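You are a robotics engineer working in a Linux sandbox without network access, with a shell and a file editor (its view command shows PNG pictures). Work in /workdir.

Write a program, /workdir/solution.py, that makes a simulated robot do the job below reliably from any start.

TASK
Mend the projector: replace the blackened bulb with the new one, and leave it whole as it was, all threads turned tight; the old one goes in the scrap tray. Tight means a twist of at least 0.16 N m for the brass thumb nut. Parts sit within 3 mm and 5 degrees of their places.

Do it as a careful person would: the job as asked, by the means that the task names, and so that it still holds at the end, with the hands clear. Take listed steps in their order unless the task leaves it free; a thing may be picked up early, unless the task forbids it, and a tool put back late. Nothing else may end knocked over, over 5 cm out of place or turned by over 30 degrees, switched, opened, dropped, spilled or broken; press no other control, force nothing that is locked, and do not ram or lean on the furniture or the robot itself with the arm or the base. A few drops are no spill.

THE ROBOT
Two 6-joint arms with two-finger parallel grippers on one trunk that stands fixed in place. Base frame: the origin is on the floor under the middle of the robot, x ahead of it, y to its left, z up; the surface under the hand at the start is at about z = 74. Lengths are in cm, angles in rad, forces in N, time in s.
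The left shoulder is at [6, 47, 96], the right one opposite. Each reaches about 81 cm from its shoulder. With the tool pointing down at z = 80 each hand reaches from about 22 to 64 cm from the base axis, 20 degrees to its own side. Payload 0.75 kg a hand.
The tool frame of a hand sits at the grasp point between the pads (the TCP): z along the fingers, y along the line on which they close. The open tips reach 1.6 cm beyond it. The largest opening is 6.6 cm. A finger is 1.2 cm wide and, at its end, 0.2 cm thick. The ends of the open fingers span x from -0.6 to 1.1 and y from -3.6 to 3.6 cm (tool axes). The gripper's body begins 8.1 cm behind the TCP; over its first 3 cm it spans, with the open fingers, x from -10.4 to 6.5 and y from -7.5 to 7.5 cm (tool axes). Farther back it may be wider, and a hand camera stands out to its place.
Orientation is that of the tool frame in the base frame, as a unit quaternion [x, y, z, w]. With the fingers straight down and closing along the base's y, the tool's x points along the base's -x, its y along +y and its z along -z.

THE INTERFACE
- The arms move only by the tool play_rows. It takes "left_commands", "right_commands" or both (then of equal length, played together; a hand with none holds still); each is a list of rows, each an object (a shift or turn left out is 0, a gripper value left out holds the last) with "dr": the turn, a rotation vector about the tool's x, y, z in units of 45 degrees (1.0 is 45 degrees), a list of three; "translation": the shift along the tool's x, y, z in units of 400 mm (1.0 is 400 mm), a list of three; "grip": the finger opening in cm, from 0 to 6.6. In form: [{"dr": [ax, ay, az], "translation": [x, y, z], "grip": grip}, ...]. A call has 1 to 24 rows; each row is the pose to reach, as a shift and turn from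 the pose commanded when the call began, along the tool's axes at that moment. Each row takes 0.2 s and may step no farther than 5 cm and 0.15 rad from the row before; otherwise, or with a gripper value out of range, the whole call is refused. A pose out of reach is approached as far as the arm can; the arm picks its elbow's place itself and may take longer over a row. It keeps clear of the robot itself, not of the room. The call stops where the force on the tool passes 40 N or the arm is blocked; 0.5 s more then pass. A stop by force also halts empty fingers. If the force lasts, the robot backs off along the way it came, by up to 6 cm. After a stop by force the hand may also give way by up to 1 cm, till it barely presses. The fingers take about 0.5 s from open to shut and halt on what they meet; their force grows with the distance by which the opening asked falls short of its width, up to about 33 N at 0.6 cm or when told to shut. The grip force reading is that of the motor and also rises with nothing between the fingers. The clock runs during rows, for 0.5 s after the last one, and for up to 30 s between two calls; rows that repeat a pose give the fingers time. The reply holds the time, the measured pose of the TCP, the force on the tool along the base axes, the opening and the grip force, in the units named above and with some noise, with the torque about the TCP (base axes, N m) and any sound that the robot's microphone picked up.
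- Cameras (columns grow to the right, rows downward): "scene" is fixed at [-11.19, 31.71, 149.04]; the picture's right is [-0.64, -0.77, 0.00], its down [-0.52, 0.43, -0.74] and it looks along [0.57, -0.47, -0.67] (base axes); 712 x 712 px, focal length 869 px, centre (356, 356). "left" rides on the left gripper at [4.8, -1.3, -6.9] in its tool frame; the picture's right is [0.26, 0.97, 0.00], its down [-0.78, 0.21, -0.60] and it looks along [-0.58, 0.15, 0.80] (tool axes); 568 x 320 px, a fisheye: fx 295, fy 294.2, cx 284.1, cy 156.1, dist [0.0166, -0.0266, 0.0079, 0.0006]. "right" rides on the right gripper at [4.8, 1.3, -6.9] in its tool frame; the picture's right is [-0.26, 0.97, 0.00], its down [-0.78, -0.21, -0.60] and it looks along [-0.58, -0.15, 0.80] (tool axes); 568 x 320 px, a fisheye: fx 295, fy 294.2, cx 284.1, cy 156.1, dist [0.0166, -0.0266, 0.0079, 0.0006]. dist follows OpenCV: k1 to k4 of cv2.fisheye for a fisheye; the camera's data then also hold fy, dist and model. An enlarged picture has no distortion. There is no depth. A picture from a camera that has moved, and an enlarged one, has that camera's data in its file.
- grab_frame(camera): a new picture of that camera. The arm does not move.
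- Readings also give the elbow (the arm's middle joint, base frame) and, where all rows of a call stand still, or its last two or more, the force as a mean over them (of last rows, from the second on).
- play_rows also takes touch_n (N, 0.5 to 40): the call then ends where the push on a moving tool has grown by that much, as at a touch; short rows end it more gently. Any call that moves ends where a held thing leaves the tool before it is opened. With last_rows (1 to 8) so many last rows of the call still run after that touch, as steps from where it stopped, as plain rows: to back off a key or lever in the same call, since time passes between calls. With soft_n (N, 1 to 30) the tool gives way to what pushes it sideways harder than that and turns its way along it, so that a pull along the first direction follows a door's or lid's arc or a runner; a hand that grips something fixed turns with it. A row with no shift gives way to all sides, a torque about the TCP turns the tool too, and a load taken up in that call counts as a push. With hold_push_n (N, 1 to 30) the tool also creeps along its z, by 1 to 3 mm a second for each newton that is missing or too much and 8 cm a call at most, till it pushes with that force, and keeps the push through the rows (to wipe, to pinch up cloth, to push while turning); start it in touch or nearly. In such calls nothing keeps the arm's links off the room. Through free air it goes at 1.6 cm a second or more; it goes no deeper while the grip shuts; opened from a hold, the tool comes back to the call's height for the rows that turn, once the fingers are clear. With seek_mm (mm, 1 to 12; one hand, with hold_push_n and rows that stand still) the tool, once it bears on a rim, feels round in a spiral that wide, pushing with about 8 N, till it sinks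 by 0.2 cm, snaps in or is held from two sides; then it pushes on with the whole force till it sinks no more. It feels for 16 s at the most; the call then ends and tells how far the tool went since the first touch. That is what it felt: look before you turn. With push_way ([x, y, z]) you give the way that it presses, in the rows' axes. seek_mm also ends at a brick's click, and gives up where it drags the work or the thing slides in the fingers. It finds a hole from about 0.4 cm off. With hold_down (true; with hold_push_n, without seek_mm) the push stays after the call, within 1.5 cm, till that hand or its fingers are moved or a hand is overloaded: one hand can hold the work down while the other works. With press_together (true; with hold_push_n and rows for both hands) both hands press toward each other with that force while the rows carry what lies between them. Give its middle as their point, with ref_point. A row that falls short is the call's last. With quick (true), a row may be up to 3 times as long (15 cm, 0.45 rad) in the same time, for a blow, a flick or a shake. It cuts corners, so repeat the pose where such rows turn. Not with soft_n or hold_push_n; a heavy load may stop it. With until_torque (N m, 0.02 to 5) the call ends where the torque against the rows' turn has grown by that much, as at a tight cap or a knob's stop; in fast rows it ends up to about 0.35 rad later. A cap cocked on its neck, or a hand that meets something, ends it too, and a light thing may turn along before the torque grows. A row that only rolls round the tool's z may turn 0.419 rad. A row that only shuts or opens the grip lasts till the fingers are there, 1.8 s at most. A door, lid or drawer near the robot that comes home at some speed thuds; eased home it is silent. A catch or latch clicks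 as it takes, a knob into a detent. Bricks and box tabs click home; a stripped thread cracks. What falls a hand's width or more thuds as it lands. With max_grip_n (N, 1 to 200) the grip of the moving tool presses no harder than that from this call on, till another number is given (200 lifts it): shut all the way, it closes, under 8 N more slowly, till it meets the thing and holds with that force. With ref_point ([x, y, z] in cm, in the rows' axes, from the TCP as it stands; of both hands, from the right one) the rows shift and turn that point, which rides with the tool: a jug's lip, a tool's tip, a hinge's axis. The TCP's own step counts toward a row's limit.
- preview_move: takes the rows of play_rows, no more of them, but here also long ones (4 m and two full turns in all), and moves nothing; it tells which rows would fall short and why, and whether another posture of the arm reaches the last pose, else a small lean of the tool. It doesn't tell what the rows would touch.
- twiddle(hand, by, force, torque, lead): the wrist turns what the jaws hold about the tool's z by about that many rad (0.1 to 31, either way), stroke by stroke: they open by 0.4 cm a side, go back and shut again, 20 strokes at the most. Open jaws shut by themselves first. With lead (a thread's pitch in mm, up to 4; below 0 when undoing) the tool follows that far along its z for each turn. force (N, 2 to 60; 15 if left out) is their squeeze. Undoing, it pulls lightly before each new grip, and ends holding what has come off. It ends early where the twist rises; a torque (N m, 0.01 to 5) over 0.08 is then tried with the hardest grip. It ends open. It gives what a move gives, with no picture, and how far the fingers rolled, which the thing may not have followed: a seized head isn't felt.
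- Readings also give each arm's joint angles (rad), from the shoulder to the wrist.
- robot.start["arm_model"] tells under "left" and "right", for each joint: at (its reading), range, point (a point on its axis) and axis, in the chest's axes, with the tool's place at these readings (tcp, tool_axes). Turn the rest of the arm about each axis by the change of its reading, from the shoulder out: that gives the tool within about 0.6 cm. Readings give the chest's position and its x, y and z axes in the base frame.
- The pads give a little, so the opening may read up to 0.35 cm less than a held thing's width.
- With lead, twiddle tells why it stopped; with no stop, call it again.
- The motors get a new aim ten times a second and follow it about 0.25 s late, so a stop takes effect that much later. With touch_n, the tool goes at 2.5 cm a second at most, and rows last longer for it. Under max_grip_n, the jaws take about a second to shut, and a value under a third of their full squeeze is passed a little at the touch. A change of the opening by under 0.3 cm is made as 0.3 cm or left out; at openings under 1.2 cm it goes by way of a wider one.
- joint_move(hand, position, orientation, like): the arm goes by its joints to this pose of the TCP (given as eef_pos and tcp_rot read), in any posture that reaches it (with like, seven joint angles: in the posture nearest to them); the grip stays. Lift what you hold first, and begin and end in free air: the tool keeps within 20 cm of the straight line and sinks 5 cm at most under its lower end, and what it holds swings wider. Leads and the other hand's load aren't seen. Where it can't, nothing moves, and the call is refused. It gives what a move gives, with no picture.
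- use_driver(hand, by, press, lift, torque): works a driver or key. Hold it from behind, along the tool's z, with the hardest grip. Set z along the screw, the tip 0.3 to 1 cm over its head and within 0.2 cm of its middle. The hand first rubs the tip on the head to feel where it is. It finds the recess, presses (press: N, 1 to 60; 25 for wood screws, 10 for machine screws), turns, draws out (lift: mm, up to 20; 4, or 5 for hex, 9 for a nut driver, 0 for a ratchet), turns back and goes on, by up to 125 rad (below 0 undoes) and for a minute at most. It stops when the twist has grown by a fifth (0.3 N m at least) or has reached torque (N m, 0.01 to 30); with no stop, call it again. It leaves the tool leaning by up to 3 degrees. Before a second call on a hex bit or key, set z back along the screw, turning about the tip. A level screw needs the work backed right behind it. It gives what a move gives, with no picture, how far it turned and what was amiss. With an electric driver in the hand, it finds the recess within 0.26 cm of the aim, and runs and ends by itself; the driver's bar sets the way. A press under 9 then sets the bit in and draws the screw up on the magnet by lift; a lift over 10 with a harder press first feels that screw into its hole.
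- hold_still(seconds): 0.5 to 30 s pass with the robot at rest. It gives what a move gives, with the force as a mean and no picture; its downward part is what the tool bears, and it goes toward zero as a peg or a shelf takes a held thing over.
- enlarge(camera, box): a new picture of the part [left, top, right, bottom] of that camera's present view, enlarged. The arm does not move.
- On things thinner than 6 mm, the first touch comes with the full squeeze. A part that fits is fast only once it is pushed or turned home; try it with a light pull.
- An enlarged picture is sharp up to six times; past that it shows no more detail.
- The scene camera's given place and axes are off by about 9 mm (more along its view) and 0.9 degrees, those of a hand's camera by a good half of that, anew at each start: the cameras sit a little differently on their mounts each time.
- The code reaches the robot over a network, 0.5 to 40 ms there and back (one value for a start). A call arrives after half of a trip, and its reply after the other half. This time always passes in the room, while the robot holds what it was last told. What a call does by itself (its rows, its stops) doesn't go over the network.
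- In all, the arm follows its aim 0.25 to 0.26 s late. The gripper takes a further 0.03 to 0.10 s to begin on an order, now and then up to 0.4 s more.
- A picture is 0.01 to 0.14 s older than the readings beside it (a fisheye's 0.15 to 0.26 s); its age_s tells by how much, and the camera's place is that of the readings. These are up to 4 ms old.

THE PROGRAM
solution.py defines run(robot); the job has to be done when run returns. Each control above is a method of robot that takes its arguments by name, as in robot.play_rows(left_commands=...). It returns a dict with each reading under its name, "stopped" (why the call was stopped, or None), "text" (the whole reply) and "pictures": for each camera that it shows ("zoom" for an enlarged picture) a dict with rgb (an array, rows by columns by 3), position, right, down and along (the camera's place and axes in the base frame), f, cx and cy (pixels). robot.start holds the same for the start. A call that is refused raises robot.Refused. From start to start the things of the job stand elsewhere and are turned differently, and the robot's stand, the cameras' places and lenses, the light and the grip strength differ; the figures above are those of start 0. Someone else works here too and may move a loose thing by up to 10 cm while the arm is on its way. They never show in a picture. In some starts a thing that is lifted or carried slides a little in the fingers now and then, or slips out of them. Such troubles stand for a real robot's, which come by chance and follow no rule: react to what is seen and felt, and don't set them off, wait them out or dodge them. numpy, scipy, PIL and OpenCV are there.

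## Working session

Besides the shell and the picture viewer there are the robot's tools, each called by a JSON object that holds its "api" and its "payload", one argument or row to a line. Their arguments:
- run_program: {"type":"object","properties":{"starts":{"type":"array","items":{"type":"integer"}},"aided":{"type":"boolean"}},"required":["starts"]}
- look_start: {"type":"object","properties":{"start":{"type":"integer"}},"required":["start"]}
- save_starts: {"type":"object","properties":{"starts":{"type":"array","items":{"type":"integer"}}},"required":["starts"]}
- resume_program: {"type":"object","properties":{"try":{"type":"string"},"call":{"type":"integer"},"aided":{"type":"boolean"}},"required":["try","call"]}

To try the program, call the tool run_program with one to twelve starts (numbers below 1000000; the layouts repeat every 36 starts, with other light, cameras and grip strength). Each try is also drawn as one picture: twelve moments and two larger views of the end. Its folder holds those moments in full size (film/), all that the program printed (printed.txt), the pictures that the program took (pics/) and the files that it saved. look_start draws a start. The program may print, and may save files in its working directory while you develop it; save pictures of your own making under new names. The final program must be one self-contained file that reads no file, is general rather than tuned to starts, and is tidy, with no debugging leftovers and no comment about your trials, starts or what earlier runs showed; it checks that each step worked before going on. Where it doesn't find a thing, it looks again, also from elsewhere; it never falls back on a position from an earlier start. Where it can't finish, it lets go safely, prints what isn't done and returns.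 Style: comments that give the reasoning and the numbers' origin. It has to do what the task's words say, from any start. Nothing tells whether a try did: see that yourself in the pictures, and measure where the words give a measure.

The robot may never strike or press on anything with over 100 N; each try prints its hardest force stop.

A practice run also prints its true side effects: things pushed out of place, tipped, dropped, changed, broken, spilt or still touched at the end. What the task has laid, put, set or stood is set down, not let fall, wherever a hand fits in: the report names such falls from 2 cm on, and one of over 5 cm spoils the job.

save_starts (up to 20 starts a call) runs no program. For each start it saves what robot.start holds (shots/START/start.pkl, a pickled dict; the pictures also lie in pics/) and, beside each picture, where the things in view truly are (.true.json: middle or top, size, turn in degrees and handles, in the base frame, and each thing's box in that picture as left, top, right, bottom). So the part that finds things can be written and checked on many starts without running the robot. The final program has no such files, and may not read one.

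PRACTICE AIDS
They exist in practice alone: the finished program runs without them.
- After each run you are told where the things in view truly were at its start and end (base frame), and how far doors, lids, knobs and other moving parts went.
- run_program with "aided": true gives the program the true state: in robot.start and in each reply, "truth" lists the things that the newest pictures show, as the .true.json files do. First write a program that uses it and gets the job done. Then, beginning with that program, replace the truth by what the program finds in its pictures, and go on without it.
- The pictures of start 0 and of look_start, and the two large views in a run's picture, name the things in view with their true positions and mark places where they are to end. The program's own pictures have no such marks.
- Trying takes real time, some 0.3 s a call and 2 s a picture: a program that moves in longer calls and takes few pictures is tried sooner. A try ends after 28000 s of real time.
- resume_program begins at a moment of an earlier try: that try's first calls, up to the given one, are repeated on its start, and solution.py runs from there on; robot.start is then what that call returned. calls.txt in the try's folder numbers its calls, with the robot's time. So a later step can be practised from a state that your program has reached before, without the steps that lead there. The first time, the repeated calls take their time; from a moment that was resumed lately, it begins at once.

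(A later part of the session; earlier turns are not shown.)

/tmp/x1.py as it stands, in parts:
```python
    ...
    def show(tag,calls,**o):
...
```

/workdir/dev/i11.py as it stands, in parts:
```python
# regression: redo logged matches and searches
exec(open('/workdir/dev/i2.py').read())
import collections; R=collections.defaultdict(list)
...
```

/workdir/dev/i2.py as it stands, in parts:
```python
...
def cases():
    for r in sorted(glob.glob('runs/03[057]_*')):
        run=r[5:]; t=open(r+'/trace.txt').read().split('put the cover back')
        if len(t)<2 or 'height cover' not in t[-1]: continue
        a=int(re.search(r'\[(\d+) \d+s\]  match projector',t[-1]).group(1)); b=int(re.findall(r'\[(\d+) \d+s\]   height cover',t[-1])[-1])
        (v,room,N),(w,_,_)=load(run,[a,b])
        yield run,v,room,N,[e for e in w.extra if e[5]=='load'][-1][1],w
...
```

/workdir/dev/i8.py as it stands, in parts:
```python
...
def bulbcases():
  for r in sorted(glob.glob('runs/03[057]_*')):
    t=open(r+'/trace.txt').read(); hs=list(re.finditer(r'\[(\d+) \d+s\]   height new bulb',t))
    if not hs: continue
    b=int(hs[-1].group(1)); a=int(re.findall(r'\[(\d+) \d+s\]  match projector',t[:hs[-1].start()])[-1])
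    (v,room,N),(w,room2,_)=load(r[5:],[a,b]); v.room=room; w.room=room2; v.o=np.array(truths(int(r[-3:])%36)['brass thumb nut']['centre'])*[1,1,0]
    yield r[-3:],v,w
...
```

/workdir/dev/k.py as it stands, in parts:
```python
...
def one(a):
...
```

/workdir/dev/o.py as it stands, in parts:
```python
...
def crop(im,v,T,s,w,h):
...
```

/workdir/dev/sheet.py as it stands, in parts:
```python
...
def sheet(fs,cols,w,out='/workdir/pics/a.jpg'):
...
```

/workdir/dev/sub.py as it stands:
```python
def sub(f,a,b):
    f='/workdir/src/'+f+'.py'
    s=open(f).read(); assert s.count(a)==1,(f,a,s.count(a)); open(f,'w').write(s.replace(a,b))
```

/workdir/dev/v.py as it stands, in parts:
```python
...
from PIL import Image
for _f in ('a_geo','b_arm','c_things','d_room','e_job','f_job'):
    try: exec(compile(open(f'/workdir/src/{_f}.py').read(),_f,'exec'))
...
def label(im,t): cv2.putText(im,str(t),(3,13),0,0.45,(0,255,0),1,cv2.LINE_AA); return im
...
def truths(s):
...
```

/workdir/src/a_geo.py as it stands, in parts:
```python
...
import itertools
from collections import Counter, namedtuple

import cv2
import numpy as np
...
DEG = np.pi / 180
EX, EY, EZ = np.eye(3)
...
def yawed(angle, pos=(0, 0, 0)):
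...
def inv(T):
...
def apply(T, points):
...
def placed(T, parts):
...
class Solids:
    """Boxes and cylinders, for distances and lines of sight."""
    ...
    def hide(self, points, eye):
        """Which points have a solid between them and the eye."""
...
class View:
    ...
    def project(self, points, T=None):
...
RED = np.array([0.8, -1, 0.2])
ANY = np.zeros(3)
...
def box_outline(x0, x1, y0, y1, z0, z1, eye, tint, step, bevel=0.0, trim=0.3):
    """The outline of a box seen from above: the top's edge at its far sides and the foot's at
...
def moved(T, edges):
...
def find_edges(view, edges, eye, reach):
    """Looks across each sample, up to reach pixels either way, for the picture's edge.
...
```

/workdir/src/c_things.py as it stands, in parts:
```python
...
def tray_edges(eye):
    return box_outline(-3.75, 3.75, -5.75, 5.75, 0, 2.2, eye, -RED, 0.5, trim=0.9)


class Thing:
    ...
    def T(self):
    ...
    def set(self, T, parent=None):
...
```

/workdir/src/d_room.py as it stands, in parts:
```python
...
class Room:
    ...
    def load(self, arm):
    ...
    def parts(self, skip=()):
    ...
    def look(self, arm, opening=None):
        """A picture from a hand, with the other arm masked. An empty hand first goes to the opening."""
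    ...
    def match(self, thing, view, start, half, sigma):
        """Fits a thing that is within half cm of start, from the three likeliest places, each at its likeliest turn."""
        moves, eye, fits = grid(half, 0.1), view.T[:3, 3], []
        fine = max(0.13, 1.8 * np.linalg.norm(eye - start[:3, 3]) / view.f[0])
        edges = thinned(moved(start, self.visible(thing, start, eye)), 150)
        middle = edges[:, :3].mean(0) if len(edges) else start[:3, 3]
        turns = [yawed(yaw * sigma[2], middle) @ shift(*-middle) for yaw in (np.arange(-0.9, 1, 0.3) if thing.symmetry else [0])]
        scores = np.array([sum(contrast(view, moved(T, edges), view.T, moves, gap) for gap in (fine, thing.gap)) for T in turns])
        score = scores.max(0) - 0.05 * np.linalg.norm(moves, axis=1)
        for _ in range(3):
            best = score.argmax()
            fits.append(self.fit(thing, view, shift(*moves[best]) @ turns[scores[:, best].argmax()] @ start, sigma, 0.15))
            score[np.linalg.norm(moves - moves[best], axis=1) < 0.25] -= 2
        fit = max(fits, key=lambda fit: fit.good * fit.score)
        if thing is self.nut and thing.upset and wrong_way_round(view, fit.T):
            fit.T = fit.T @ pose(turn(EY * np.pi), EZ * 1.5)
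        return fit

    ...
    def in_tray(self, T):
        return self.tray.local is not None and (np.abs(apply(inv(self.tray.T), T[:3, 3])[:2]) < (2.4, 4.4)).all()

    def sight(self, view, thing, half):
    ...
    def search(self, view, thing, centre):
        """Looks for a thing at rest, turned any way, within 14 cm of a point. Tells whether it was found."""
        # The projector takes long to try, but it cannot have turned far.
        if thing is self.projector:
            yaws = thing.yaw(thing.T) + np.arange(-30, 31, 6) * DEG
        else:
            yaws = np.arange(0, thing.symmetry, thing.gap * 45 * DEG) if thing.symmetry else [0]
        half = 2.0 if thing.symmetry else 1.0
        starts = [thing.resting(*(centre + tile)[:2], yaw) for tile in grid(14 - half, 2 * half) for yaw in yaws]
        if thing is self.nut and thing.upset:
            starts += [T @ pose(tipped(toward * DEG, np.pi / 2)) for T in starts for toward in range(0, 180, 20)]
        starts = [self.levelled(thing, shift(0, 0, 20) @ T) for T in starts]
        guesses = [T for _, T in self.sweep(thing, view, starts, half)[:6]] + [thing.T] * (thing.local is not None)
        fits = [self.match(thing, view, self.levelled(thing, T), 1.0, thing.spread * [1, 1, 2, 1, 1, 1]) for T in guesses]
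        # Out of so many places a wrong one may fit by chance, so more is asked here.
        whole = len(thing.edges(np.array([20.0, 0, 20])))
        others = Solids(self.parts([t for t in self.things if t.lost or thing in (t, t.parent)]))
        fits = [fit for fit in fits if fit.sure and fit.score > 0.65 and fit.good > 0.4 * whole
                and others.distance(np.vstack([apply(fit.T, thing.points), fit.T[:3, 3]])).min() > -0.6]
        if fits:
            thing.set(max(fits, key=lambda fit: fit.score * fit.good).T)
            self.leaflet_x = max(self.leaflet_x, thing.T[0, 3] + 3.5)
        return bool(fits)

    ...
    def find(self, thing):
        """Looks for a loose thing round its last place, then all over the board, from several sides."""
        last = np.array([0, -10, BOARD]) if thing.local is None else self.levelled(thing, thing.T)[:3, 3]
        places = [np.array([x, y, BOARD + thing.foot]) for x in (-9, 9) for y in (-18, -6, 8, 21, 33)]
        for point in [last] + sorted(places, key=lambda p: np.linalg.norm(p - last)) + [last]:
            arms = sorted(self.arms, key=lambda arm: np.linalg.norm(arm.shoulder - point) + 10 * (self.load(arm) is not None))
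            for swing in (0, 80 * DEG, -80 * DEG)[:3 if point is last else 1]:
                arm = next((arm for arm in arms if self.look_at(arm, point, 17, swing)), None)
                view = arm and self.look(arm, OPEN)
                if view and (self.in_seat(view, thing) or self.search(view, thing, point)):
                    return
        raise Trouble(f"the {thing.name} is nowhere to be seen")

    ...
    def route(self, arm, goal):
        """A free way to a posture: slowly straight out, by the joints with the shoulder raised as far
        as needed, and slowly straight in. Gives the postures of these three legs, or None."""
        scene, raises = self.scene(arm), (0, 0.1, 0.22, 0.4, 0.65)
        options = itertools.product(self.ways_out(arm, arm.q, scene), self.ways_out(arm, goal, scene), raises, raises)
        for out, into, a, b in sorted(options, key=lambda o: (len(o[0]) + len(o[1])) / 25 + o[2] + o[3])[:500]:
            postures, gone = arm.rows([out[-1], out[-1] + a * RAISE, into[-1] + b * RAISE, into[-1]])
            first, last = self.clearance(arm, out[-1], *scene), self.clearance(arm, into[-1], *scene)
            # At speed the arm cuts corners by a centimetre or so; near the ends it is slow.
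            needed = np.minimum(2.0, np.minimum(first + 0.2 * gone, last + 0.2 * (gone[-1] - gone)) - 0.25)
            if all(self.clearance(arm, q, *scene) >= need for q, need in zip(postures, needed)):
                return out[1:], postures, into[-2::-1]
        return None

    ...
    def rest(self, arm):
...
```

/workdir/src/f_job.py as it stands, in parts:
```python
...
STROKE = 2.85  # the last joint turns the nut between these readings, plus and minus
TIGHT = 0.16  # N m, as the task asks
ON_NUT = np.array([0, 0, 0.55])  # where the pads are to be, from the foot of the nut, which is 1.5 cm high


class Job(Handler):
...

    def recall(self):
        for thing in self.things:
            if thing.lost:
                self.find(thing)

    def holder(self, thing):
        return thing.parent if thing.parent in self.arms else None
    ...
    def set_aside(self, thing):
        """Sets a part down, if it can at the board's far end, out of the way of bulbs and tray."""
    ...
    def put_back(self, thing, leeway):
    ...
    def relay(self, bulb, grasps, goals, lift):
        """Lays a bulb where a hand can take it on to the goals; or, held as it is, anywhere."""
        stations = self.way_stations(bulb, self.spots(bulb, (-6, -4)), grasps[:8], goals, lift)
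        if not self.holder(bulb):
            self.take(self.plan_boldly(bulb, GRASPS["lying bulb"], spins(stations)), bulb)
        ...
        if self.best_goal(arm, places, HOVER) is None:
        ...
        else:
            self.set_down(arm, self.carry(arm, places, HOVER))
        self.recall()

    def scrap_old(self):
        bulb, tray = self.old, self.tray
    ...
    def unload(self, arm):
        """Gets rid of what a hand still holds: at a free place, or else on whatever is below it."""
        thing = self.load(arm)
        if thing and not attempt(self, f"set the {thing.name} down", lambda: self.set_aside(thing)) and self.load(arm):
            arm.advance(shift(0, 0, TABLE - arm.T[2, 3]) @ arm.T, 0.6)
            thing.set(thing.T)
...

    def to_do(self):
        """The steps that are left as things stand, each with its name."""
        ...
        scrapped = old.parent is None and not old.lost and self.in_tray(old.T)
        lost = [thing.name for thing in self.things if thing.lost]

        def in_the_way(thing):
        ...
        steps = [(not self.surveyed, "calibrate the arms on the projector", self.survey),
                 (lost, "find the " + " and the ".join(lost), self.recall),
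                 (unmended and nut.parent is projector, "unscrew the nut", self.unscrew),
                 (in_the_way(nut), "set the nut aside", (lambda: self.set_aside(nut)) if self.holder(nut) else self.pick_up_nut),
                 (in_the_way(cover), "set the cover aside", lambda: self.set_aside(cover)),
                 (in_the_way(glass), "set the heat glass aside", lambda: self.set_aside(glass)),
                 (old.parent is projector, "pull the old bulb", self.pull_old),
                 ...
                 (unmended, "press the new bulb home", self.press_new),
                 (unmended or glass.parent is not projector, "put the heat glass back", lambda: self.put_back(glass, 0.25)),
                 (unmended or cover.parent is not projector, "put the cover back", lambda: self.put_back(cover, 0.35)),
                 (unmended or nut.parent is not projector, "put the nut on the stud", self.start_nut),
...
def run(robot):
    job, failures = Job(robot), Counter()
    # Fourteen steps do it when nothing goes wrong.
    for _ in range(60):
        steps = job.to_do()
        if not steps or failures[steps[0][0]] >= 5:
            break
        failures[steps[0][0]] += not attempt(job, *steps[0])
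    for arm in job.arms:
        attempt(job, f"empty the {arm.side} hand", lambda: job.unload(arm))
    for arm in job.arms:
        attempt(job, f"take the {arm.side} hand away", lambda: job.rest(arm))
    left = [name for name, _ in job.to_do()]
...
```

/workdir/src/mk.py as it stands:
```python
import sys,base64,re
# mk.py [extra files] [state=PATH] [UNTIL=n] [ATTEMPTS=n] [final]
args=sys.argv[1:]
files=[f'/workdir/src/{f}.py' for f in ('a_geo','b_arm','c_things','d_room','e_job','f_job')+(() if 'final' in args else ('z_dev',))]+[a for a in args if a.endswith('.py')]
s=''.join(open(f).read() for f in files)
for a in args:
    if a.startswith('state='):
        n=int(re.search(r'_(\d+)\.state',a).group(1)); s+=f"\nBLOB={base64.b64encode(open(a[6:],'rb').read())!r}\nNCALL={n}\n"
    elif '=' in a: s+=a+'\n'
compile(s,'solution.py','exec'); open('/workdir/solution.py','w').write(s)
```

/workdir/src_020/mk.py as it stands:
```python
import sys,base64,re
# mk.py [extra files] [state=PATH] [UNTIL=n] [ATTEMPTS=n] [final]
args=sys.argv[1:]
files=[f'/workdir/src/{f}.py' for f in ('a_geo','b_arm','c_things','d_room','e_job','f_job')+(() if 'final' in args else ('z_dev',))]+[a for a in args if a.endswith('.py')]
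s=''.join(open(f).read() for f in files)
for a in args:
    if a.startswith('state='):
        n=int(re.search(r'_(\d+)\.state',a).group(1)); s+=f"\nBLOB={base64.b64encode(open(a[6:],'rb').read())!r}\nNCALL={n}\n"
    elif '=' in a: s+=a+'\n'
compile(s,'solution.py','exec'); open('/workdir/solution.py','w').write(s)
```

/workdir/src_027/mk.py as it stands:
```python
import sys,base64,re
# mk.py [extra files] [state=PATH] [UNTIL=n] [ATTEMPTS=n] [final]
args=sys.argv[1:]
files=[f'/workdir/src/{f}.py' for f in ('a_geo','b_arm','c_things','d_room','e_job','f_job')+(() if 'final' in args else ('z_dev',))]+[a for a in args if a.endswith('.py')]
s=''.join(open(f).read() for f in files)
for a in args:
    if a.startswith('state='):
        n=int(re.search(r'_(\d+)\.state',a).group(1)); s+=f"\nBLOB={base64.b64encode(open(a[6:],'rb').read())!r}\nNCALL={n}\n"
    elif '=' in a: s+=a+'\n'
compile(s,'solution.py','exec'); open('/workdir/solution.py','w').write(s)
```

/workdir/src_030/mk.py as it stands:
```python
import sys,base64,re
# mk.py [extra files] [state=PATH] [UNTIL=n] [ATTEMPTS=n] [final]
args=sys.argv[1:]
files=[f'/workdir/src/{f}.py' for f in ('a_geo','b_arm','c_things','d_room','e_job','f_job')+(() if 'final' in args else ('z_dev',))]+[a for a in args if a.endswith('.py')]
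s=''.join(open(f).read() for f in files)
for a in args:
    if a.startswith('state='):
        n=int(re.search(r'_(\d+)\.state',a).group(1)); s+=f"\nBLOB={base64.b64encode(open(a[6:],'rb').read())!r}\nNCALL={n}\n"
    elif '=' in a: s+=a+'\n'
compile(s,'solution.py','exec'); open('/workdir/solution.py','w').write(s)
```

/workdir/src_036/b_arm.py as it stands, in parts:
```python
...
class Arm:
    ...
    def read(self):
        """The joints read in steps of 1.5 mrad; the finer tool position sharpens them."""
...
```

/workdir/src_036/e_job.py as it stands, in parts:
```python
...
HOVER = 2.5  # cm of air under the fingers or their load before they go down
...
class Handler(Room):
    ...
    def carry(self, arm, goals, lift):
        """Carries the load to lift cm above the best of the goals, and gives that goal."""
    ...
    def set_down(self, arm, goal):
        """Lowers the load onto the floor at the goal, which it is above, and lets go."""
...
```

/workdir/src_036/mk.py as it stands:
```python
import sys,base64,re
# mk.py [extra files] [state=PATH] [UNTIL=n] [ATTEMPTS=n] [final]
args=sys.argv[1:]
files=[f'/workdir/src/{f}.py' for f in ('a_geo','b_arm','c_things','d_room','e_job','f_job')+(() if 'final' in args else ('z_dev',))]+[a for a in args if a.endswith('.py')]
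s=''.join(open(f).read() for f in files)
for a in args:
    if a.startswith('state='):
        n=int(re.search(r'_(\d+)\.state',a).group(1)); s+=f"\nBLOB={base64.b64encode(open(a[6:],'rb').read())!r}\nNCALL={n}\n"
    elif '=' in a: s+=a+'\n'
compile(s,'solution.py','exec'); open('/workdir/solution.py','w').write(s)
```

```bash
cd /workdir; cat > dev/i12.py <<'E'
exec(open('/workdir/dev/i2.py').read())
B=[]
for r in sorted(glob.glob('runs/03[57]_*')):
    t=open(r+'/trace.txt').read(); o=np.array(truths(int(r[-3:])%36)['brass thumb nut']['centre'])*[1,1,0]
    for v,room,N in load(r[5:],[int(x) for x in re.findall(r'\[(\d+) \d+s\]  match tray',t)]):
        tr=[t for t in v.truth if 'tray' in t['name'] and 'centre' in t]
        if not tr: continue
        v.c_=np.array(tr[0]['centre'])-o; v.P0=v.P=yawed(tr[0]['yaw']*DEG,v.c_-1.1*EZ); v.room=room; room.tray.set(v.P); v.arm.look=lambda v=v:v; room.look(v.arm); v.loaded=room.load(v.arm) is not None; B.append(v)
def edges_with(p): return lambda eye: box_outline(-p['a'],p['a'],-p['a']-2,p['a']+2,p['z0'],2.2,eye,-RED,0.35,bevel=p['b'],trim=0.9)
def refit(p):
    s=[]
    for v in B:
        P=v.room.tray; P.edges=edges_with(p); f=v.room.match(P,v,v.P0,1.0,P.spread); v.P=f.T; v.f=f; e=apply(f.T,1.1*EZ)-v.c_
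        if f.shown>18: s.append([f.share,f.score,np.hypot(*e[:2]),np.hypot(*e[:2])>.5,e[2]])
        v.S=Solids(v.room.parts([P])+placed(f.T,P.parts))
    return np.mean(s,0)
def score(p):
    tot=n_=0
    for v in B:
        eye=v.T[:3,3]; E=moved(v.P,edges_with(p)(apply(inv(v.P),eye))); E=E[~v.S.hide(E[:,:3],eye)]
        if len(E)==0: continue
        m,n,ok,seen=find_edges(v,E,v.T,2.5); r=((v.project(E[:,:3])-m)*n).sum(1); tot+=(ok*np.exp(-r**2/2/0.7**2)).sum(); n_+=seen.sum()
    return tot/n_
p=dict(a=3.75,z0=0,b=0)
for it in range(2):
    print(refit(p))
    for k in p: p[k]=round(max((max(0,p[k]+{'a':.03,'z0':.15,'b':.06}[k]*i) for i in range(-3,4)),key=lambda x:score(dict(p,**{k:x}))),3)
    print(p,score(p).round(3))
print(refit(p)); print('loaded',sorted((v.f.good,v.f.shown) for v in B if v.loaded)); print('empty',sorted(v.f.good for v in B if not v.loaded),len(edges_with(p)(np.array([20.,0,20]))))
E
OMP_NUM_THREADS=1 python3 dev/i12.py
```

```text
[ 0.9   0.9   0.33  0.15 -0.08]Traceback (most recent call last):
  File "/workdir/dev/i12.py", line 27, in <module>
    for k in p: p[k]=round(max((max(0,p[k]+{'a':.03,'z0':.15,'b':.06}[k]*i) for i in range(-3,4)),key=lambda x:score(dict(p,**{k:x}))),3)
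                           ~~~^^^^^^^^^^^^^^^^^^^^^^^^^^^^^^^^^^^^^^^^^^^^^^^^^^^^^^^^^^^^^^^^^^^^^^^^^^^^^^^^^^^^^^^^^^^^^^^^^^^^^^^^
  File "/workdir/dev/i12.py", line 27, in <lambda>
    for k in p: p[k]=round(max((max(0,p[k]+{'a':.03,'z0':.15,'b':.06}[k]*i) for i in range(-3,4)),key=lambda x:score(dict(p,**{k:x}))),3)
                                                                                                               ~~~~~^^^^^^^^^^^^^^^^^
  File "/workdir/dev/i12.py", line 22, in score
    m,n,ok,seen=find_edges(v,E,v.T,2.5); r=((v.project(E[:,:3])-m)*n).sum(1); tot+=(ok*np.exp(-r**2/2/0.7**2)).sum(); n_+=seen.sum()
                ~~~~~~~~~~^^^^^^^^^^^^^
  File "a_geo", line 288, in find_edges
  File "a_geo", line 183, in project
TypeError: unsupported operand type(s) for *: 'float' and 'Fit'
```

```bash
cd /workdir; sed -i 's/v\.f=f/v.ft=f/; s/v\.f\.good/v.ft.good/g; s/v\.f\.shown/v.ft.shown/g' dev/i12.py; cat >> dev/i12.py <<'E'
bad=sorted((v for v in B if v.ft.shown>30),key=lambda v:-np.hypot(*(v.P[:2,3]-v.c_[:2])))[:4]
sheet([label(crop(show(v.room,v,v.room.tray,v.P,'',2),v,v.P,2,340,340),f'{v.run[-3:]} {v.call} {(v.P[:2,3]-v.c_[:2])}') for v in bad],4)
E
OMP_NUM_THREADS=1 python3 dev/i12.py
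```

```text
[ 0.9   0.9   0.33  0.15 -0.08]
{'a': 3.75, 'z0': 0, 'b': 0} 0.796
[ 0.9   0.9   0.33  0.15 -0.08]
{'a': 3.75, 'z0': 0, 'b': 0} 0.796
[ 0.9   0.9   0.33  0.15 -0.08]
loaded [(15, 19), (17, 33), (22, 29), (26, 26), (26, 28), (26, 28), (27, 28), (27, 34), (29, 38), (30, 33), (30, 35), (31, 31), (31, 31), (31, 36), (32, 32), (32, 32), (32, 33), (33, 33), (33, 35), (34, 34), (35, 35), (36, 36), (36, 37), (37, 38), (37, 45), (39, 43), (40, 43), (42, 42)]
empty [26, 34, 36, 37, 38, 39, 41, 42, 47, 48, 48, 49, 49, 52, 55, 56, 56, 56, 57, 57, 58, 58, 58, 59, 59, 60, 61, 61, 62, 63, 64, 66, 67, 68, 69, 73, 73, 75, 76, 76, 77, 78, 79, 79, 79, 81, 83, 84, 84, 85, 85, 86] 86
```

View /workdir/pics/a.jpg

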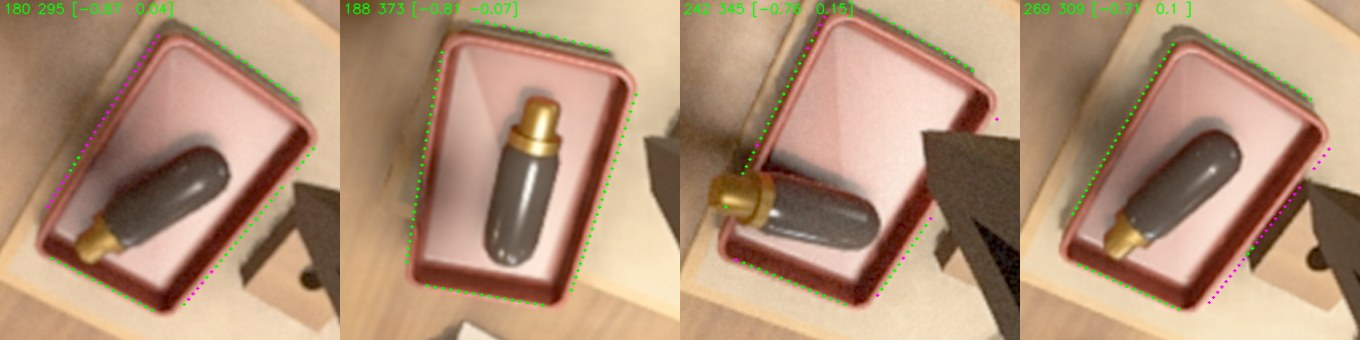

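```bash
cd /workdir; python3 - <<'E'
s=open('dev/i12.py').read()
s=s.replace("return lambda eye: box_outline(-p['a'],p['a'],-p['a']-2,p['a']+2,p['z0'],2.2,eye,-RED,0.35,bevel=p['b'],trim=0.9)",
"return lambda eye: np.vstack([box_outline(-p['a'],p['a'],-p['a']-2,p['a']+2,p['z0'],2.2,eye,-RED,0.4,bevel=p['b'],trim=0.9),box_outline(-p['i'],p['i'],-p['i']-2,p['i']+2,p['zi'],p['zi'],eye,ANY,0.6,trim=0.6)])")
s=s.replace("p=dict(a=3.75,z0=0,b=0)","p=dict(a=3.75,z0=0.0,b=0.1,i=3.35,zi=2.1)").replace("'b':.06}","'b':.06,'i':.03,'zi':.05}").replace("range(2)","range(3)")
open('dev/i12.py','w').write(s)
E
OMP_NUM_THREADS=1 python3 dev/i12.py | cut -c1-260
```

```text
[ 0.66  0.89  0.38  0.26 -0.03]
{'a': 3.75, 'z0': 0, 'b': 0.1, 'i': 3.44, 'zi': 2.25} 0.605
[ 0.85  0.91  0.3   0.12 -0.04]
{'a': 3.75, 'z0': 0, 'b': 0.1, 'i': 3.44, 'zi': 2.25} 0.726
[ 0.85  0.91  0.3   0.12 -0.04]
{'a': 3.75, 'z0': 0, 'b': 0.1, 'i': 3.44, 'zi': 2.25} 0.726
[ 0.85  0.91  0.3   0.12 -0.04]
loaded [(14, 25), (25, 46), (29, 41), (34, 47), (34, 50), (36, 40), (38, 41), (38, 45), (39, 42), (39, 47), (41, 41), (43, 45), (43, 47), (43, 52), (44, 45), (44, 49), (45, 45), (45, 45), (47, 53), (48, 51), (48, 52), (48, 64), (49, 59), (50, 50), (52, 52), (5
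empty [38, 48, 49, 51, 51, 52, 54, 54, 56, 60, 60, 65, 69, 71, 72, 76, 76, 78, 78, 80, 81, 81, 82, 84, 84, 85, 85, 86, 89, 91, 92, 92, 94, 94, 99, 99, 100, 102, 103, 105, 106, 106, 107, 108, 108, 108, 109, 109, 111, 112, 112, 116] 126
```

View /workdir/pics/a.jpg

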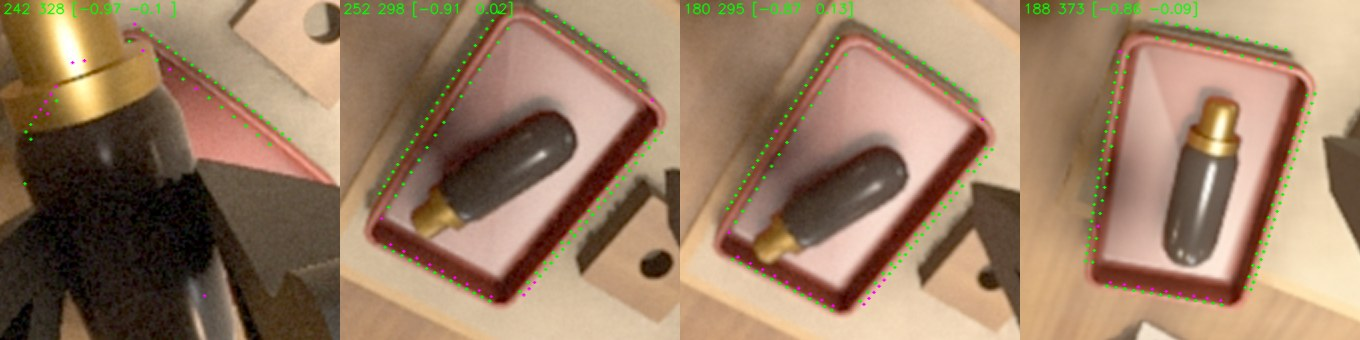

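```bash
cd /workdir; python3 - <<'E'
exec(open('dev/sub.py').read())
sub('c_things','eye, -RED, 0.5, trim=0.9)','eye, -RED, 0.35, trim=0.9)')
sub('d_room','''        return self.tray.local is not None and (np.abs(apply(inv(self.tray.T), T[:3, 3])[:2]) < (2.4, 4.4)).all()
''','''        """Whether both ends of a bulb at T are between the tray's walls, give or take the 4 mm that a fit may be off."""
        ends = apply(T, [3.5 * EZ, -3.8 * EZ])
        return self.tray.local is not None and (np.abs(apply(inv(self.tray.T), ends)[:, :2]) < (3.4, 5.8)).all()
''')
sub('d_room','''        # Out of so many places a wrong one may fit by chance, so more is asked here.
        whole = len(thing.edges(np.array([20.0, 0, 20])))
''','''        # Out of so many places a wrong one may fit by chance, so more is asked here.
        # One corner of the tray, 0.4 of its outline, does not tell its long side from its short one.
        enough = len(thing.edges(np.array([20.0, 0, 20]))) * (0.46 if thing is self.tray else 0.4)
''')
sub('d_room','fit.good > 0.4 * whole','fit.good > enough')
sub('d_room','''            arms = sorted(self.arms, key=lambda arm: np.linalg.norm(arm.shoulder - point) + 10 * (self.load(arm) is not None))
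''','''            # A load hides much of the picture, so an empty hand comes first.
            arms = sorted(self.arms, key=lambda arm: (self.load(arm) is not None, np.linalg.norm(arm.shoulder - point)))
''')
sub('d_room','''        for out, into, a, b in sorted(options, key=lambda o: (len(o[0]) + len(o[1])) / 25 + o[2] + o[3])[:500]:
''','''        # Raising the shoulder is quicker than going straight, but it tilts a load.
        worth = 25 if self.load(arm) is None else 100  # cm of straight way to a rad of the shoulder
        for out, into, a, b in sorted(options, key=lambda o: (len(o[0]) + len(o[1])) / worth + o[2] + o[3])[:500]:
''')
sub('f_job','''    def recall(self):
        for thing in self.things:
            if thing.lost:
                self.find(thing)

''','')
sub('f_job','''            self.set_down(arm, self.carry(arm, places, HOVER))
        self.recall()
''','''            self.set_down(arm, self.carry(arm, places, HOVER))
        if bulb.lost:
            self.find(bulb)
''')
sub('f_job','''        lost = [thing.name for thing in self.things if thing.lost]
''','')
sub('f_job','''                 (lost, "find the " + " and the ".join(lost), self.recall),
''','''                 *((thing.lost, f"find the {thing.name}", partial(self.find, thing)) for thing in self.things),
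''')
sub('f_job','(lambda: self.set_aside(nut)) if self.holder(nut) else self.pick_up_nut','partial(self.set_aside, nut) if self.holder(nut) else self.pick_up_nut')
sub('f_job','lambda: self.set_aside(cover)','partial(self.set_aside, cover)')
sub('f_job','lambda: self.set_aside(glass)','partial(self.set_aside, glass)')
sub('f_job','lambda: self.set_aside(thing)','partial(self.set_aside, thing)')
sub('f_job','lambda: self.put_back(glass, 0.25)','partial(self.put_back, glass, 0.25)')
sub('f_job','lambda: self.put_back(cover, 0.35)','partial(self.put_back, cover, 0.35)')
sub('f_job','lambda: job.unload(arm)','partial(job.unload, arm)')
sub('f_job','lambda: job.rest(arm)','partial(job.rest, arm)')
sub('a_geo','from collections import Counter, namedtuple\n','from collections import Counter, namedtuple\nfrom functools import partial\n')
sub('f_job','''    # Fourteen steps do it when nothing goes wrong.
    for _ in range(60):
        steps = job.to_do()
        if not steps or failures[steps[0][0]] >= 5:
''','''    # Fifteen steps do it when nothing goes wrong.
    for _ in range(60):
        # An old bulb that cannot be got into the tray is no reason to leave the projector in pieces.
        steps = [(name, step) for name, step in job.to_do()
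                 if not (failures[name] >= ATTEMPTS and "old bulb" in name and job.old.parent is None)]
        if not steps or failures[steps[0][0]] >= ATTEMPTS:
''')
sub('f_job','''TIGHT = 0.16  # N m, as the task asks
''','''TIGHT = 0.16  # N m, as the task asks
ATTEMPTS = 5  # at each step, before it is given up
''')
E
grep -n "recall" dev/k*.py src/*.py
cat > dev/i13.py <<'E'
exec(open('/workdir/dev/v.py').read())
import re
for r in sorted(glob.glob('runs/03[057]_*')):
    t=open(r+'/trace.txt').read(); m=re.search(r'\[(\d+) \d+s\] ===== 8',t)
    if not m: continue
    L=pickle.load(open(r+'/log.pkl','rb')); d=[e[2] for e in L[int(m.group(1)):] if e[2]['pictures']][0]; T={a:b for a,b,_ in d['things']}
    print(r[-3:],np.abs(apply(inv(T['tray'])@T['old bulb'],[3.5*EZ,-3.8*EZ]))[:,:2].max(0).round(1),end=' ')
E
python3 dev/i13.py; head -c 1500 dev/k.py
```

```text
112 [0.5 3.9] 116 [0.3 4.2] 118 [1.5 3.5] 119 [0.7 3.8] 120 [1.8 3.5] 121 [0.1 4.4] 122 [0.2 4.2] 126 [0.2 4.1] 127 [1.6 3.8] 133 [1.4 3.7] 135 [0.8 3.9] 180 [1.7 4.9] 183 [1.2 4. ] 185 [1.7 3.9] 186 [0.1 4. ] 188 [0.5 3.9] 190 [0.7 4.2] 193 [0.  4.4] 198 [0.4 4.2] 199 [1.7 5.1] 210 [1.4 4.9] 215 [0.8 3.8] 230 [0.  3.9] 242 [5.  3.4] 252 [1.9 4.3] 255 [0.6 4.3] 257 [0.5 4.5] 258 [0.7 4. ] 261 [0.3 3.7] 262 [0.9 4.5] 265 [0.3 4.7] 269 [1.7 4.5] 271 [1.5 4.2] 277 [2.3 4.4] # kinematic dry run of the whole job: perfect arms and eyes
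exec(open('/workdir/dev/p4.py').read().split("if __name__")[0])
NOTE=[]
def _follow(s,postures,free=True): s.q=np.array(postures[-1]).copy(); s.aim=s.q.copy()
Arm.follow=_follow; Arm.play=lambda s,aims:None; Arm.ease=lambda s:None; Arm.settle=lambda s,T,*a,**k:s.move(T)
def _grip(s,w,force=None): s.width=w; return w
Arm.grip=_grip
def _adv(s,T,step=0.3):
    s.move(T); return 0
Arm.advance=_adv
Room.look=lambda s,arm,opening=None:(opening and s.load(arm) is None and arm.grip(opening)) or True
Room.sight=lambda s,*a:True; Room.sight_load=lambda s,*a:True; Room.search=lambda s,v,t,c:(setattr(t,'lost',False) or True); Room.in_seat=lambda *a:False
def _pinch(s,arm,th,g,sq): arm.width=g.width; th.grasp=g; NOTE.append(f'{th.name[:3]}:{arm.side[0].upper()}')
Handler.pinch=_pinch
def _sd(s,arm,goal):
    th=s.load(arm); tool=goal@inv(th.local); arm.move(tool)
    if slopes(th,goal,15): NOTE.append(f"~{np.arcsin(goal[2,2])/DEG:.0f}")
    if slopes(th,goal,STEEP): goal,tool=swung_down(goal,tool); th.local=inv(tool)@goal; arm.move(tool)
    th.set(s.levelled(th,th.T)); s.let_go(arm,th.grasp,EZ); arm.grip(OPEN); NOTE.append(f'>({th.T[0,3]:.0f},{th.T[1,3]:.0f})'+('' if th is not s.nut or th.T[2,2]>.5 else 'rim' if th.T[2,2]>-.5 else 'head'))
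Handler.set_down=_sd
def _ins(s,arm,goal,leeway,proof=None):
    th=s.load(arm); arm.move(s.projector.T@goal@inv(th.local)); th.set(s.projector.T@th.seat,s.projector)
Handler.insert=_ins
def 
```

```bash
cd /workdir; cp -r src src_038; python3 src/mk.py; (OMP_NUM_THREADS=1 timeout 560 python3 dev/k.py 1 $(seq 0 17) > /tmp/k1.txt 2>&1 & OMP_NUM_THREADS=1 timeout 560 python3 dev/k.py 1 $(seq 18 35) > /tmp/k2.txt 2>&1; wait); cat /tmp/k1.txt /tmp/k2.txt | grep -c mended; cat /tmp/k1.txt /tmp/k2.txt | grep -i "could not\|not done\|error" | cut -c1-200 | head; head -3 /tmp/k1.txt | cut -c1-200
```

```text
0
0/1 20s nut:L>(-6,36) cov:L>(5,36) hea:L>(-6,30) old:L ~34>(1,-18) new:R new:L hea:L cov:L nut:L
1/1 21s nut:L>(-6,36) cov:L>(5,36) hea:L>(-6,30) old:L ~34>(1,-18) new:R new:L hea:L cov:L nut:L
2/1 27s nut:L>(-6,36) cov:L>(5,36) hea:L>(-6,30) old:L ~34>(2,-17) new:R>(-7,-9) new:R new:L hea:L cov:L nut:L
```

```bash
cd /workdir; cat /tmp/k1.txt /tmp/k2.txt | grep -c "cov:L nut:.$\|cov:R nut:.$"; cat /tmp/k1.txt /tmp/k2.txt | wc -l
```

```text
36
36
```

{"api": "run_program", "payload": {
  "starts": [257,278,264,267,270,272,274,275,276,279,281,282],
  "aided": true
}}

```text
start 257: the program ran to its end; ended at 1342 s after 691 calls; force stops 0; side effects: none; picture: runs/038_start257/film.png
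truly, at the start (base frame, cm): louvred cover middle [41.7, 7.9, 84.3], turned -90.0 degrees; new bulb middle [48.9, -3.3, 76.3], turned 117.0 degrees; brass thumb nut middle [41.7, 5.1, 89.9], turned -90.0 degrees; scrap tray top [32.7, -8.5, 75.4], turned -117.0 degrees; projector middle [41.7, 14.9, 82.6], turned -90.0 degrees; scrap tray middle [32.7, -8.5, 76.1], turned -117.0 degrees; short lap board middle [41.7, 13.5, 75.4], turned -90.0 degrees; projector leaflet middle [69.1, 7.4, 87.3], turned -100.0 degrees
truly, at the end (base frame, cm): louvred cover middle [41.4, 7.8, 84.3], turned -91.0 degrees; brass thumb nut middle [41.3, 5.0, 89.9], turned -175.0 degrees; blackened bulb middle [31.9, -8.7, 76.7], turned -148.0 degrees; scrap tray top [32.6, -8.1, 75.4], turned -117.0 degrees; projector middle [41.5, 14.8, 82.6], turned -91.0 degrees
Could not set the cover aside: stopped in row 10 (left hand): the held thing left the tool
Could not put the heat glass back: stopped in row 13 (left hand): the held thing left the tool
The nut took a twist of 0.27 N m.
The projector is mended.

start 278: the program ran to its end; ended at 1380 s after 731 calls; force stops 0; side effects: none; picture: runs/038_start278/film.png
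truly, at the start (base frame, cm): louvred cover middle [36.7, 2.9, 84.3], turned -90.0 degrees; new bulb middle [41.8, -4.7, 76.2], turned 77.0 degrees; brass thumb nut middle [36.7, 0.1, 89.9], turned -90.0 degrees; scrap tray top [36.7, -17.8, 75.4], turned -90.0 degrees; projector middle [36.7, 9.9, 82.6], turned -90.0 degrees; scrap tray middle [36.7, -17.8, 76.1], turned -90.0 degrees; short lap board middle [36.7, 8.5, 75.4], turned -90.0 degrees; projector leaflet middle [63.2, -5.1, 87.3], turned -81.0 degrees
truly, at the end (base frame, cm): louvred cover middle [36.6, 2.8, 84.3], turned -90.0 degrees; brass thumb nut middle [36.6, 0.1, 89.9], turned -129.0 degrees; blackened bulb middle [36.9, -17.7, 76.7], turned 89.0 degrees; scrap tray top [36.7, -17.8, 75.4], turned -90.0 degrees; scrap tray middle [36.7, -17.8, 76.1], turned -90.0 degrees
The nut took a twist of 0.25 N m.
The projector is mended.

start 264: the program ran to its end; ended at 1446 s after 775 calls; force stops 0; side effects: none; picture: runs/038_start264/film.png
truly, at the start (base frame, cm): louvred cover middle [46.7, 7.9, 84.3], turned -90.0 degrees; new bulb middle [55.0, -1.9, 76.2], turned -106.0 degrees; brass thumb nut middle [46.7, 5.1, 89.9], turned -90.0 degrees; scrap tray top [39.8, -11.0, 75.4], turned 176.0 degrees; projector middle [46.7, 14.9, 82.6], turned -90.0 degrees; short lap board middle [46.7, 13.5, 75.4], turned -90.0 degrees; scrap tray middle [39.8, -11.0, 76.1], turned 176.0 degrees
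truly, at the end (base frame, cm): louvred cover middle [45.4, 7.7, 84.3], turned -95.0 degrees; brass thumb nut middle [45.1, 4.9, 89.9], turned -17.0 degrees; blackened bulb middle [39.9, -11.5, 76.7], turned -11.0 degrees; scrap tray top [39.9, -11.0, 75.4], turned 176.0 degrees
Could not set the heat glass aside: the fingers met something 0.5 cm short of the heat glass
The nut took a twist of 0.24 N m.
The projector is mended.

start 267: the program ran to its end; ended at 1285 s after 674 calls; force stops 0; side effects: none; picture: runs/038_start267/film.png
truly, at the start (base frame, cm): louvred cover middle [36.7, 12.9, 84.3], turned -90.0 degrees; new bulb middle [28.9, 1.0, 76.2], turned 120.0 degrees; brass thumb nut middle [36.7, 10.1, 89.9], turned -90.0 degrees; scrap tray top [36.7, -7.8, 75.4], turned -90.0 degrees; scrap tray middle [36.7, -7.8, 76.1], turned -90.0 degrees; projector middle [36.7, 19.9, 82.6], turned -90.0 degrees; short lap board middle [36.7, 18.5, 75.4], turned -90.0 degrees; projector leaflet middle [63.7, 23.0, 87.3], turned -103.0 degrees
truly, at the end (base frame, cm): louvred cover middle [36.6, 12.8, 84.3], turned -91.0 degrees; brass thumb nut middle [36.5, 10.1, 89.9], turned -71.0 degrees; blackened bulb middle [36.8, -7.0, 76.7], turned 91.0 degrees; scrap tray top [36.7, -7.7, 75.4], turned -89.0 degrees; projector middle [36.6, 19.8, 82.6], turned -91.0 degrees
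The nut took a twist of 0.25 N m.
The projector is mended.

start 270: the program ran to its end; ended at 1391 s after 697 calls; force stops 0; side effects: heat glass broken; picture: runs/038_start270/film.png
truly, at the start (base frame, cm): louvred cover middle [51.7, 12.9, 84.3], turned -90.0 degrees; new bulb middle [50.8, 4.3, 76.2], turned -91.0 degrees; brass thumb nut middle [51.7, 10.1, 89.9], turned -90.0 degrees; scrap tray top [54.2, -9.1, 75.4], turned 33.0 degrees; scrap tray middle [54.2, -9.1, 76.1], turned 33.0 degrees; projector middle [51.7, 19.9, 82.6], turned -90.0 degrees; short lap board middle [51.7, 18.5, 75.4], turned -90.0 degrees
truly, at the end (base frame, cm): green heat glass middle [752.6, 1003.9, -5996.8], turned 67.0 degrees; louvred cover middle [56.5, 43.0, 79.9], turned -90.0 degrees; new bulb middle [51.5, 14.3, 84.1], turned -173.0 degrees; brass thumb nut middle [45.8, 46.1, 75.7], turned 176.0 degrees; blackened bulb middle [53.9, -9.1, 76.7], turned 33.0 degrees
Could not unscrew the nut: the fingers shut to 0.0 cm on the nut
Could not put the heat glass back: stopped in row 12 (left hand): the held thing left the tool
Could not find the heat glass: the heat glass is nowhere to be seen
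Could not find the heat glass: the heat glass is nowhere to be seen
Could not find the heat glass: the heat glass is nowhere to be seen
Could not find the heat glass: the heat glass is nowhere to be seen
Could not find the heat glass: the heat glass is nowhere to be seen
Not done: find the heat glass; put the heat glass back; put the cover back; put the nut on the stud; turn the nut tight.

start 272: the program ran to its end; ended at 1303 s after 680 calls; force stops 0; side effects: none; picture: runs/038_start272/film.png
truly, at the start (base frame, cm): louvred cover middle [36.7, 17.9, 84.3], turned -90.0 degrees; new bulb middle [47.2, 8.9, 76.0], turned -35.0 degrees; brass thumb nut middle [36.7, 15.1, 89.9], turned -90.0 degrees; scrap tray top [39.4, -3.8, 75.4], turned -84.0 degrees; scrap tray middle [39.4, -3.8, 76.1], turned -84.0 degrees; projector middle [36.7, 24.9, 82.6], turned -90.0 degrees; short lap board middle [36.7, 23.5, 75.4], turned -90.0 degrees
truly, at the end (base frame, cm): louvred cover middle [36.5, 17.8, 84.3], turned -91.0 degrees; brass thumb nut middle [36.5, 15.1, 89.9], turned 131.0 degrees; blackened bulb middle [39.5, -3.6, 76.7], turned 88.0 degrees; scrap tray top [39.5, -3.8, 75.4], turned -84.0 degrees; projector middle [36.6, 24.9, 82.6], turned -91.0 degrees; short lap board middle [36.8, 23.5, 75.4], turned -90.0 degrees; projector leaflet middle [60.1, 34.2, 87.3], turned -84.0 degrees
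The nut took a twist of 0.26 N m.
The projector is mended.

start 274: the program ran to its end; ended at 1309 s after 682 calls; force stops 0; side effects: none; picture: runs/038_start274/film.png
truly, at the start (base frame, cm): louvred cover middle [41.7, 17.9, 84.3], turned -90.0 degrees; new bulb middle [38.1, 8.8, 76.2], turned -60.0 degrees; brass thumb nut middle [41.7, 15.1, 89.9], turned -90.0 degrees; scrap tray top [48.1, -0.3, 75.4], turned -1.0 degrees; projector middle [41.7, 24.9, 82.6], turned -90.0 degrees; scrap tray middle [48.1, -0.3, 76.1], turned -1.0 degrees; short lap board middle [41.7, 23.5, 75.4], turned -90.0 degrees
truly, at the end (base frame, cm): louvred cover middle [41.5, 17.8, 84.3], turned -91.0 degrees; brass thumb nut middle [41.4, 15.0, 89.9], turned -130.0 degrees; blackened bulb middle [48.1, -0.5, 76.7], turned -172.0 degrees; scrap tray top [48.2, -0.3, 75.4], turned -1.0 degrees; projector middle [41.6, 24.8, 82.6], turned -91.0 degrees; short lap board middle [41.8, 23.5, 75.4], turned -90.0 degrees
Could not put the cover back: stopped in row 5 (left hand): the held thing left the tool
The nut took a twist of 0.26 N m.
The projector is mended.

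start 275: the program ran to its end; ended at 1253 s after 660 calls; force stops 0; side effects: none; picture: runs/038_start275/film.png
truly, at the start (base frame, cm): louvred cover middle [41.7, 12.9, 84.3], turned -90.0 degrees; new bulb middle [35.6, 1.5, 76.3], turned 18.0 degrees; brass thumb nut middle [41.7, 10.1, 89.9], turned -90.0 degrees; scrap tray top [41.7, -7.8, 75.4], turned -90.0 degrees; scrap tray middle [41.7, -7.8, 76.1], turned -90.0 degrees; projector middle [41.7, 19.9, 82.6], turned -90.0 degrees; short lap board middle [41.7, 18.5, 75.4], turned -90.0 degrees
truly, at the end (base frame, cm): louvred cover middle [41.4, 12.8, 84.3], turned -91.0 degrees; brass thumb nut middle [41.3, 10.0, 89.9], turned -63.0 degrees; blackened bulb middle [41.8, -8.6, 76.6], turned -127.0 degrees; scrap tray top [41.8, -7.9, 75.4], turned -90.0 degrees; projector middle [41.6, 19.8, 82.6], turned -91.0 degrees
The nut took a twist of 0.27 N m.
The projector is mended.

start 276: the program ran to its end; ended at 1233 s after 656 calls; force stops 0; side effects: none; picture: runs/038_start276/film.png
truly, at the start (base frame, cm): louvred cover middle [41.7, 7.9, 84.3], turned -90.0 degrees; new bulb middle [37.8, -1.0, 76.2], turned 131.0 degrees; brass thumb nut middle [41.7, 5.1, 89.9], turned -90.0 degrees; scrap tray top [36.5, -12.5, 75.4], turned -127.0 degrees; scrap tray middle [36.5, -12.5, 76.1], turned -127.0 degrees; projector middle [41.7, 14.9, 82.6], turned -90.0 degrees; short lap board middle [41.7, 13.5, 75.4], turned -90.0 degrees
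truly, at the end (base frame, cm): louvred cover middle [41.4, 7.8, 84.3], turned -91.0 degrees; brass thumb nut middle [41.3, 5.0, 89.9], turned -164.0 degrees; blackened bulb middle [36.9, -12.6, 76.7], turned -128.0 degrees; scrap tray top [36.6, -12.3, 75.4], turned -128.0 degrees; projector middle [41.5, 14.8, 82.6], turned -91.0 degrees
The nut took a twist of 0.22 N m.
The projector is mended.

start 279: the program ran to its end; ended at 1377 s after 716 calls; force stops 0; side effects: none; picture: runs/038_start279/film.png
truly, at the start (base frame, cm): louvred cover middle [41.7, 2.9, 84.3], turned -90.0 degrees; new bulb middle [50.6, -8.8, 76.2], turned -26.0 degrees; brass thumb nut middle [41.7, 0.1, 89.9], turned -90.0 degrees; scrap tray top [43.3, -17.0, 75.4], turned 109.0 degrees; scrap tray middle [43.3, -17.0, 76.1], turned 109.0 degrees; projector middle [41.7, 9.9, 82.6], turned -90.0 degrees; short lap board middle [41.7, 8.5, 75.4], turned -90.0 degrees
truly, at the end (base frame, cm): louvred cover middle [41.3, 2.8, 84.3], turned -92.0 degrees; brass thumb nut middle [41.2, 0.0, 89.9], turned -177.0 degrees; blackened bulb middle [43.1, -16.6, 76.7], turned -72.0 degrees; scrap tray top [43.4, -17.0, 75.4], turned 109.0 degrees
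The nut took a twist of 0.26 N m.
The projector is mended.

start 281: the program ran to its end; ended at 1232 s after 648 calls; force stops 0; side effects: none; picture: runs/038_start281/film.png
truly, at the start (base frame, cm): louvred cover middle [36.7, 12.9, 84.3], turned -90.0 degrees; new bulb middle [43.3, 3.1, 76.3], turned -105.0 degrees; brass thumb nut middle [36.7, 10.1, 89.9], turned -90.0 degrees; scrap tray top [36.7, -7.8, 75.4], turned -90.0 degrees; projector middle [36.7, 19.9, 82.6], turned -90.0 degrees; scrap tray middle [36.7, -7.8, 76.1], turned -90.0 degrees; short lap board middle [36.7, 18.5, 75.4], turned -90.0 degrees; projector leaflet middle [64.3, 25.5, 87.3], turned -92.0 degrees
truly, at the end (base frame, cm): louvred cover middle [36.6, 12.9, 84.3], turned -90.0 degrees; brass thumb nut middle [36.6, 10.1, 89.9], turned -119.0 degrees; blackened bulb middle [37.0, -7.2, 76.7], turned 90.0 degrees; scrap tray top [36.8, -7.8, 75.4], turned -90.0 degrees; projector middle [36.7, 19.9, 82.6], turned -90.0 degrees
The nut took a twist of 0.27 N m.
The projector is mended.

start 282: the program ran to its end; ended at 1198 s after 632 calls; force stops 0; side effects: none; picture: runs/038_start282/film.png
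truly, at the start (base frame, cm): louvred cover middle [41.7, 17.9, 84.3], turned -90.0 degrees; new bulb middle [34.1, 6.8, 76.2], turned 102.0 degrees; brass thumb nut middle [41.7, 15.1, 89.9], turned -90.0 degrees; scrap tray top [50.0, 1.5, 75.4], turned 117.0 degrees; scrap tray middle [50.0, 1.5, 76.1], turned 117.0 degrees; projector middle [41.7, 24.9, 82.6], turned -90.0 degrees; short lap board middle [41.7, 23.5, 75.4], turned -90.0 degrees
truly, at the end (base frame, cm): louvred cover middle [41.5, 17.9, 84.3], turned -91.0 degrees; brass thumb nut middle [41.5, 15.1, 89.9], turned -78.0 degrees; blackened bulb middle [51.2, 1.3, 76.7], turned -85.0 degrees; scrap tray top [50.1, 1.5, 75.4], turned 117.0 degrees; projector middle [41.6, 24.9, 82.6], turned -91.0 degrees; short lap board middle [41.7, 23.5, 75.4], turned -90.0 degrees
The nut took a twist of 0.26 N m.
The projector is mended.
```

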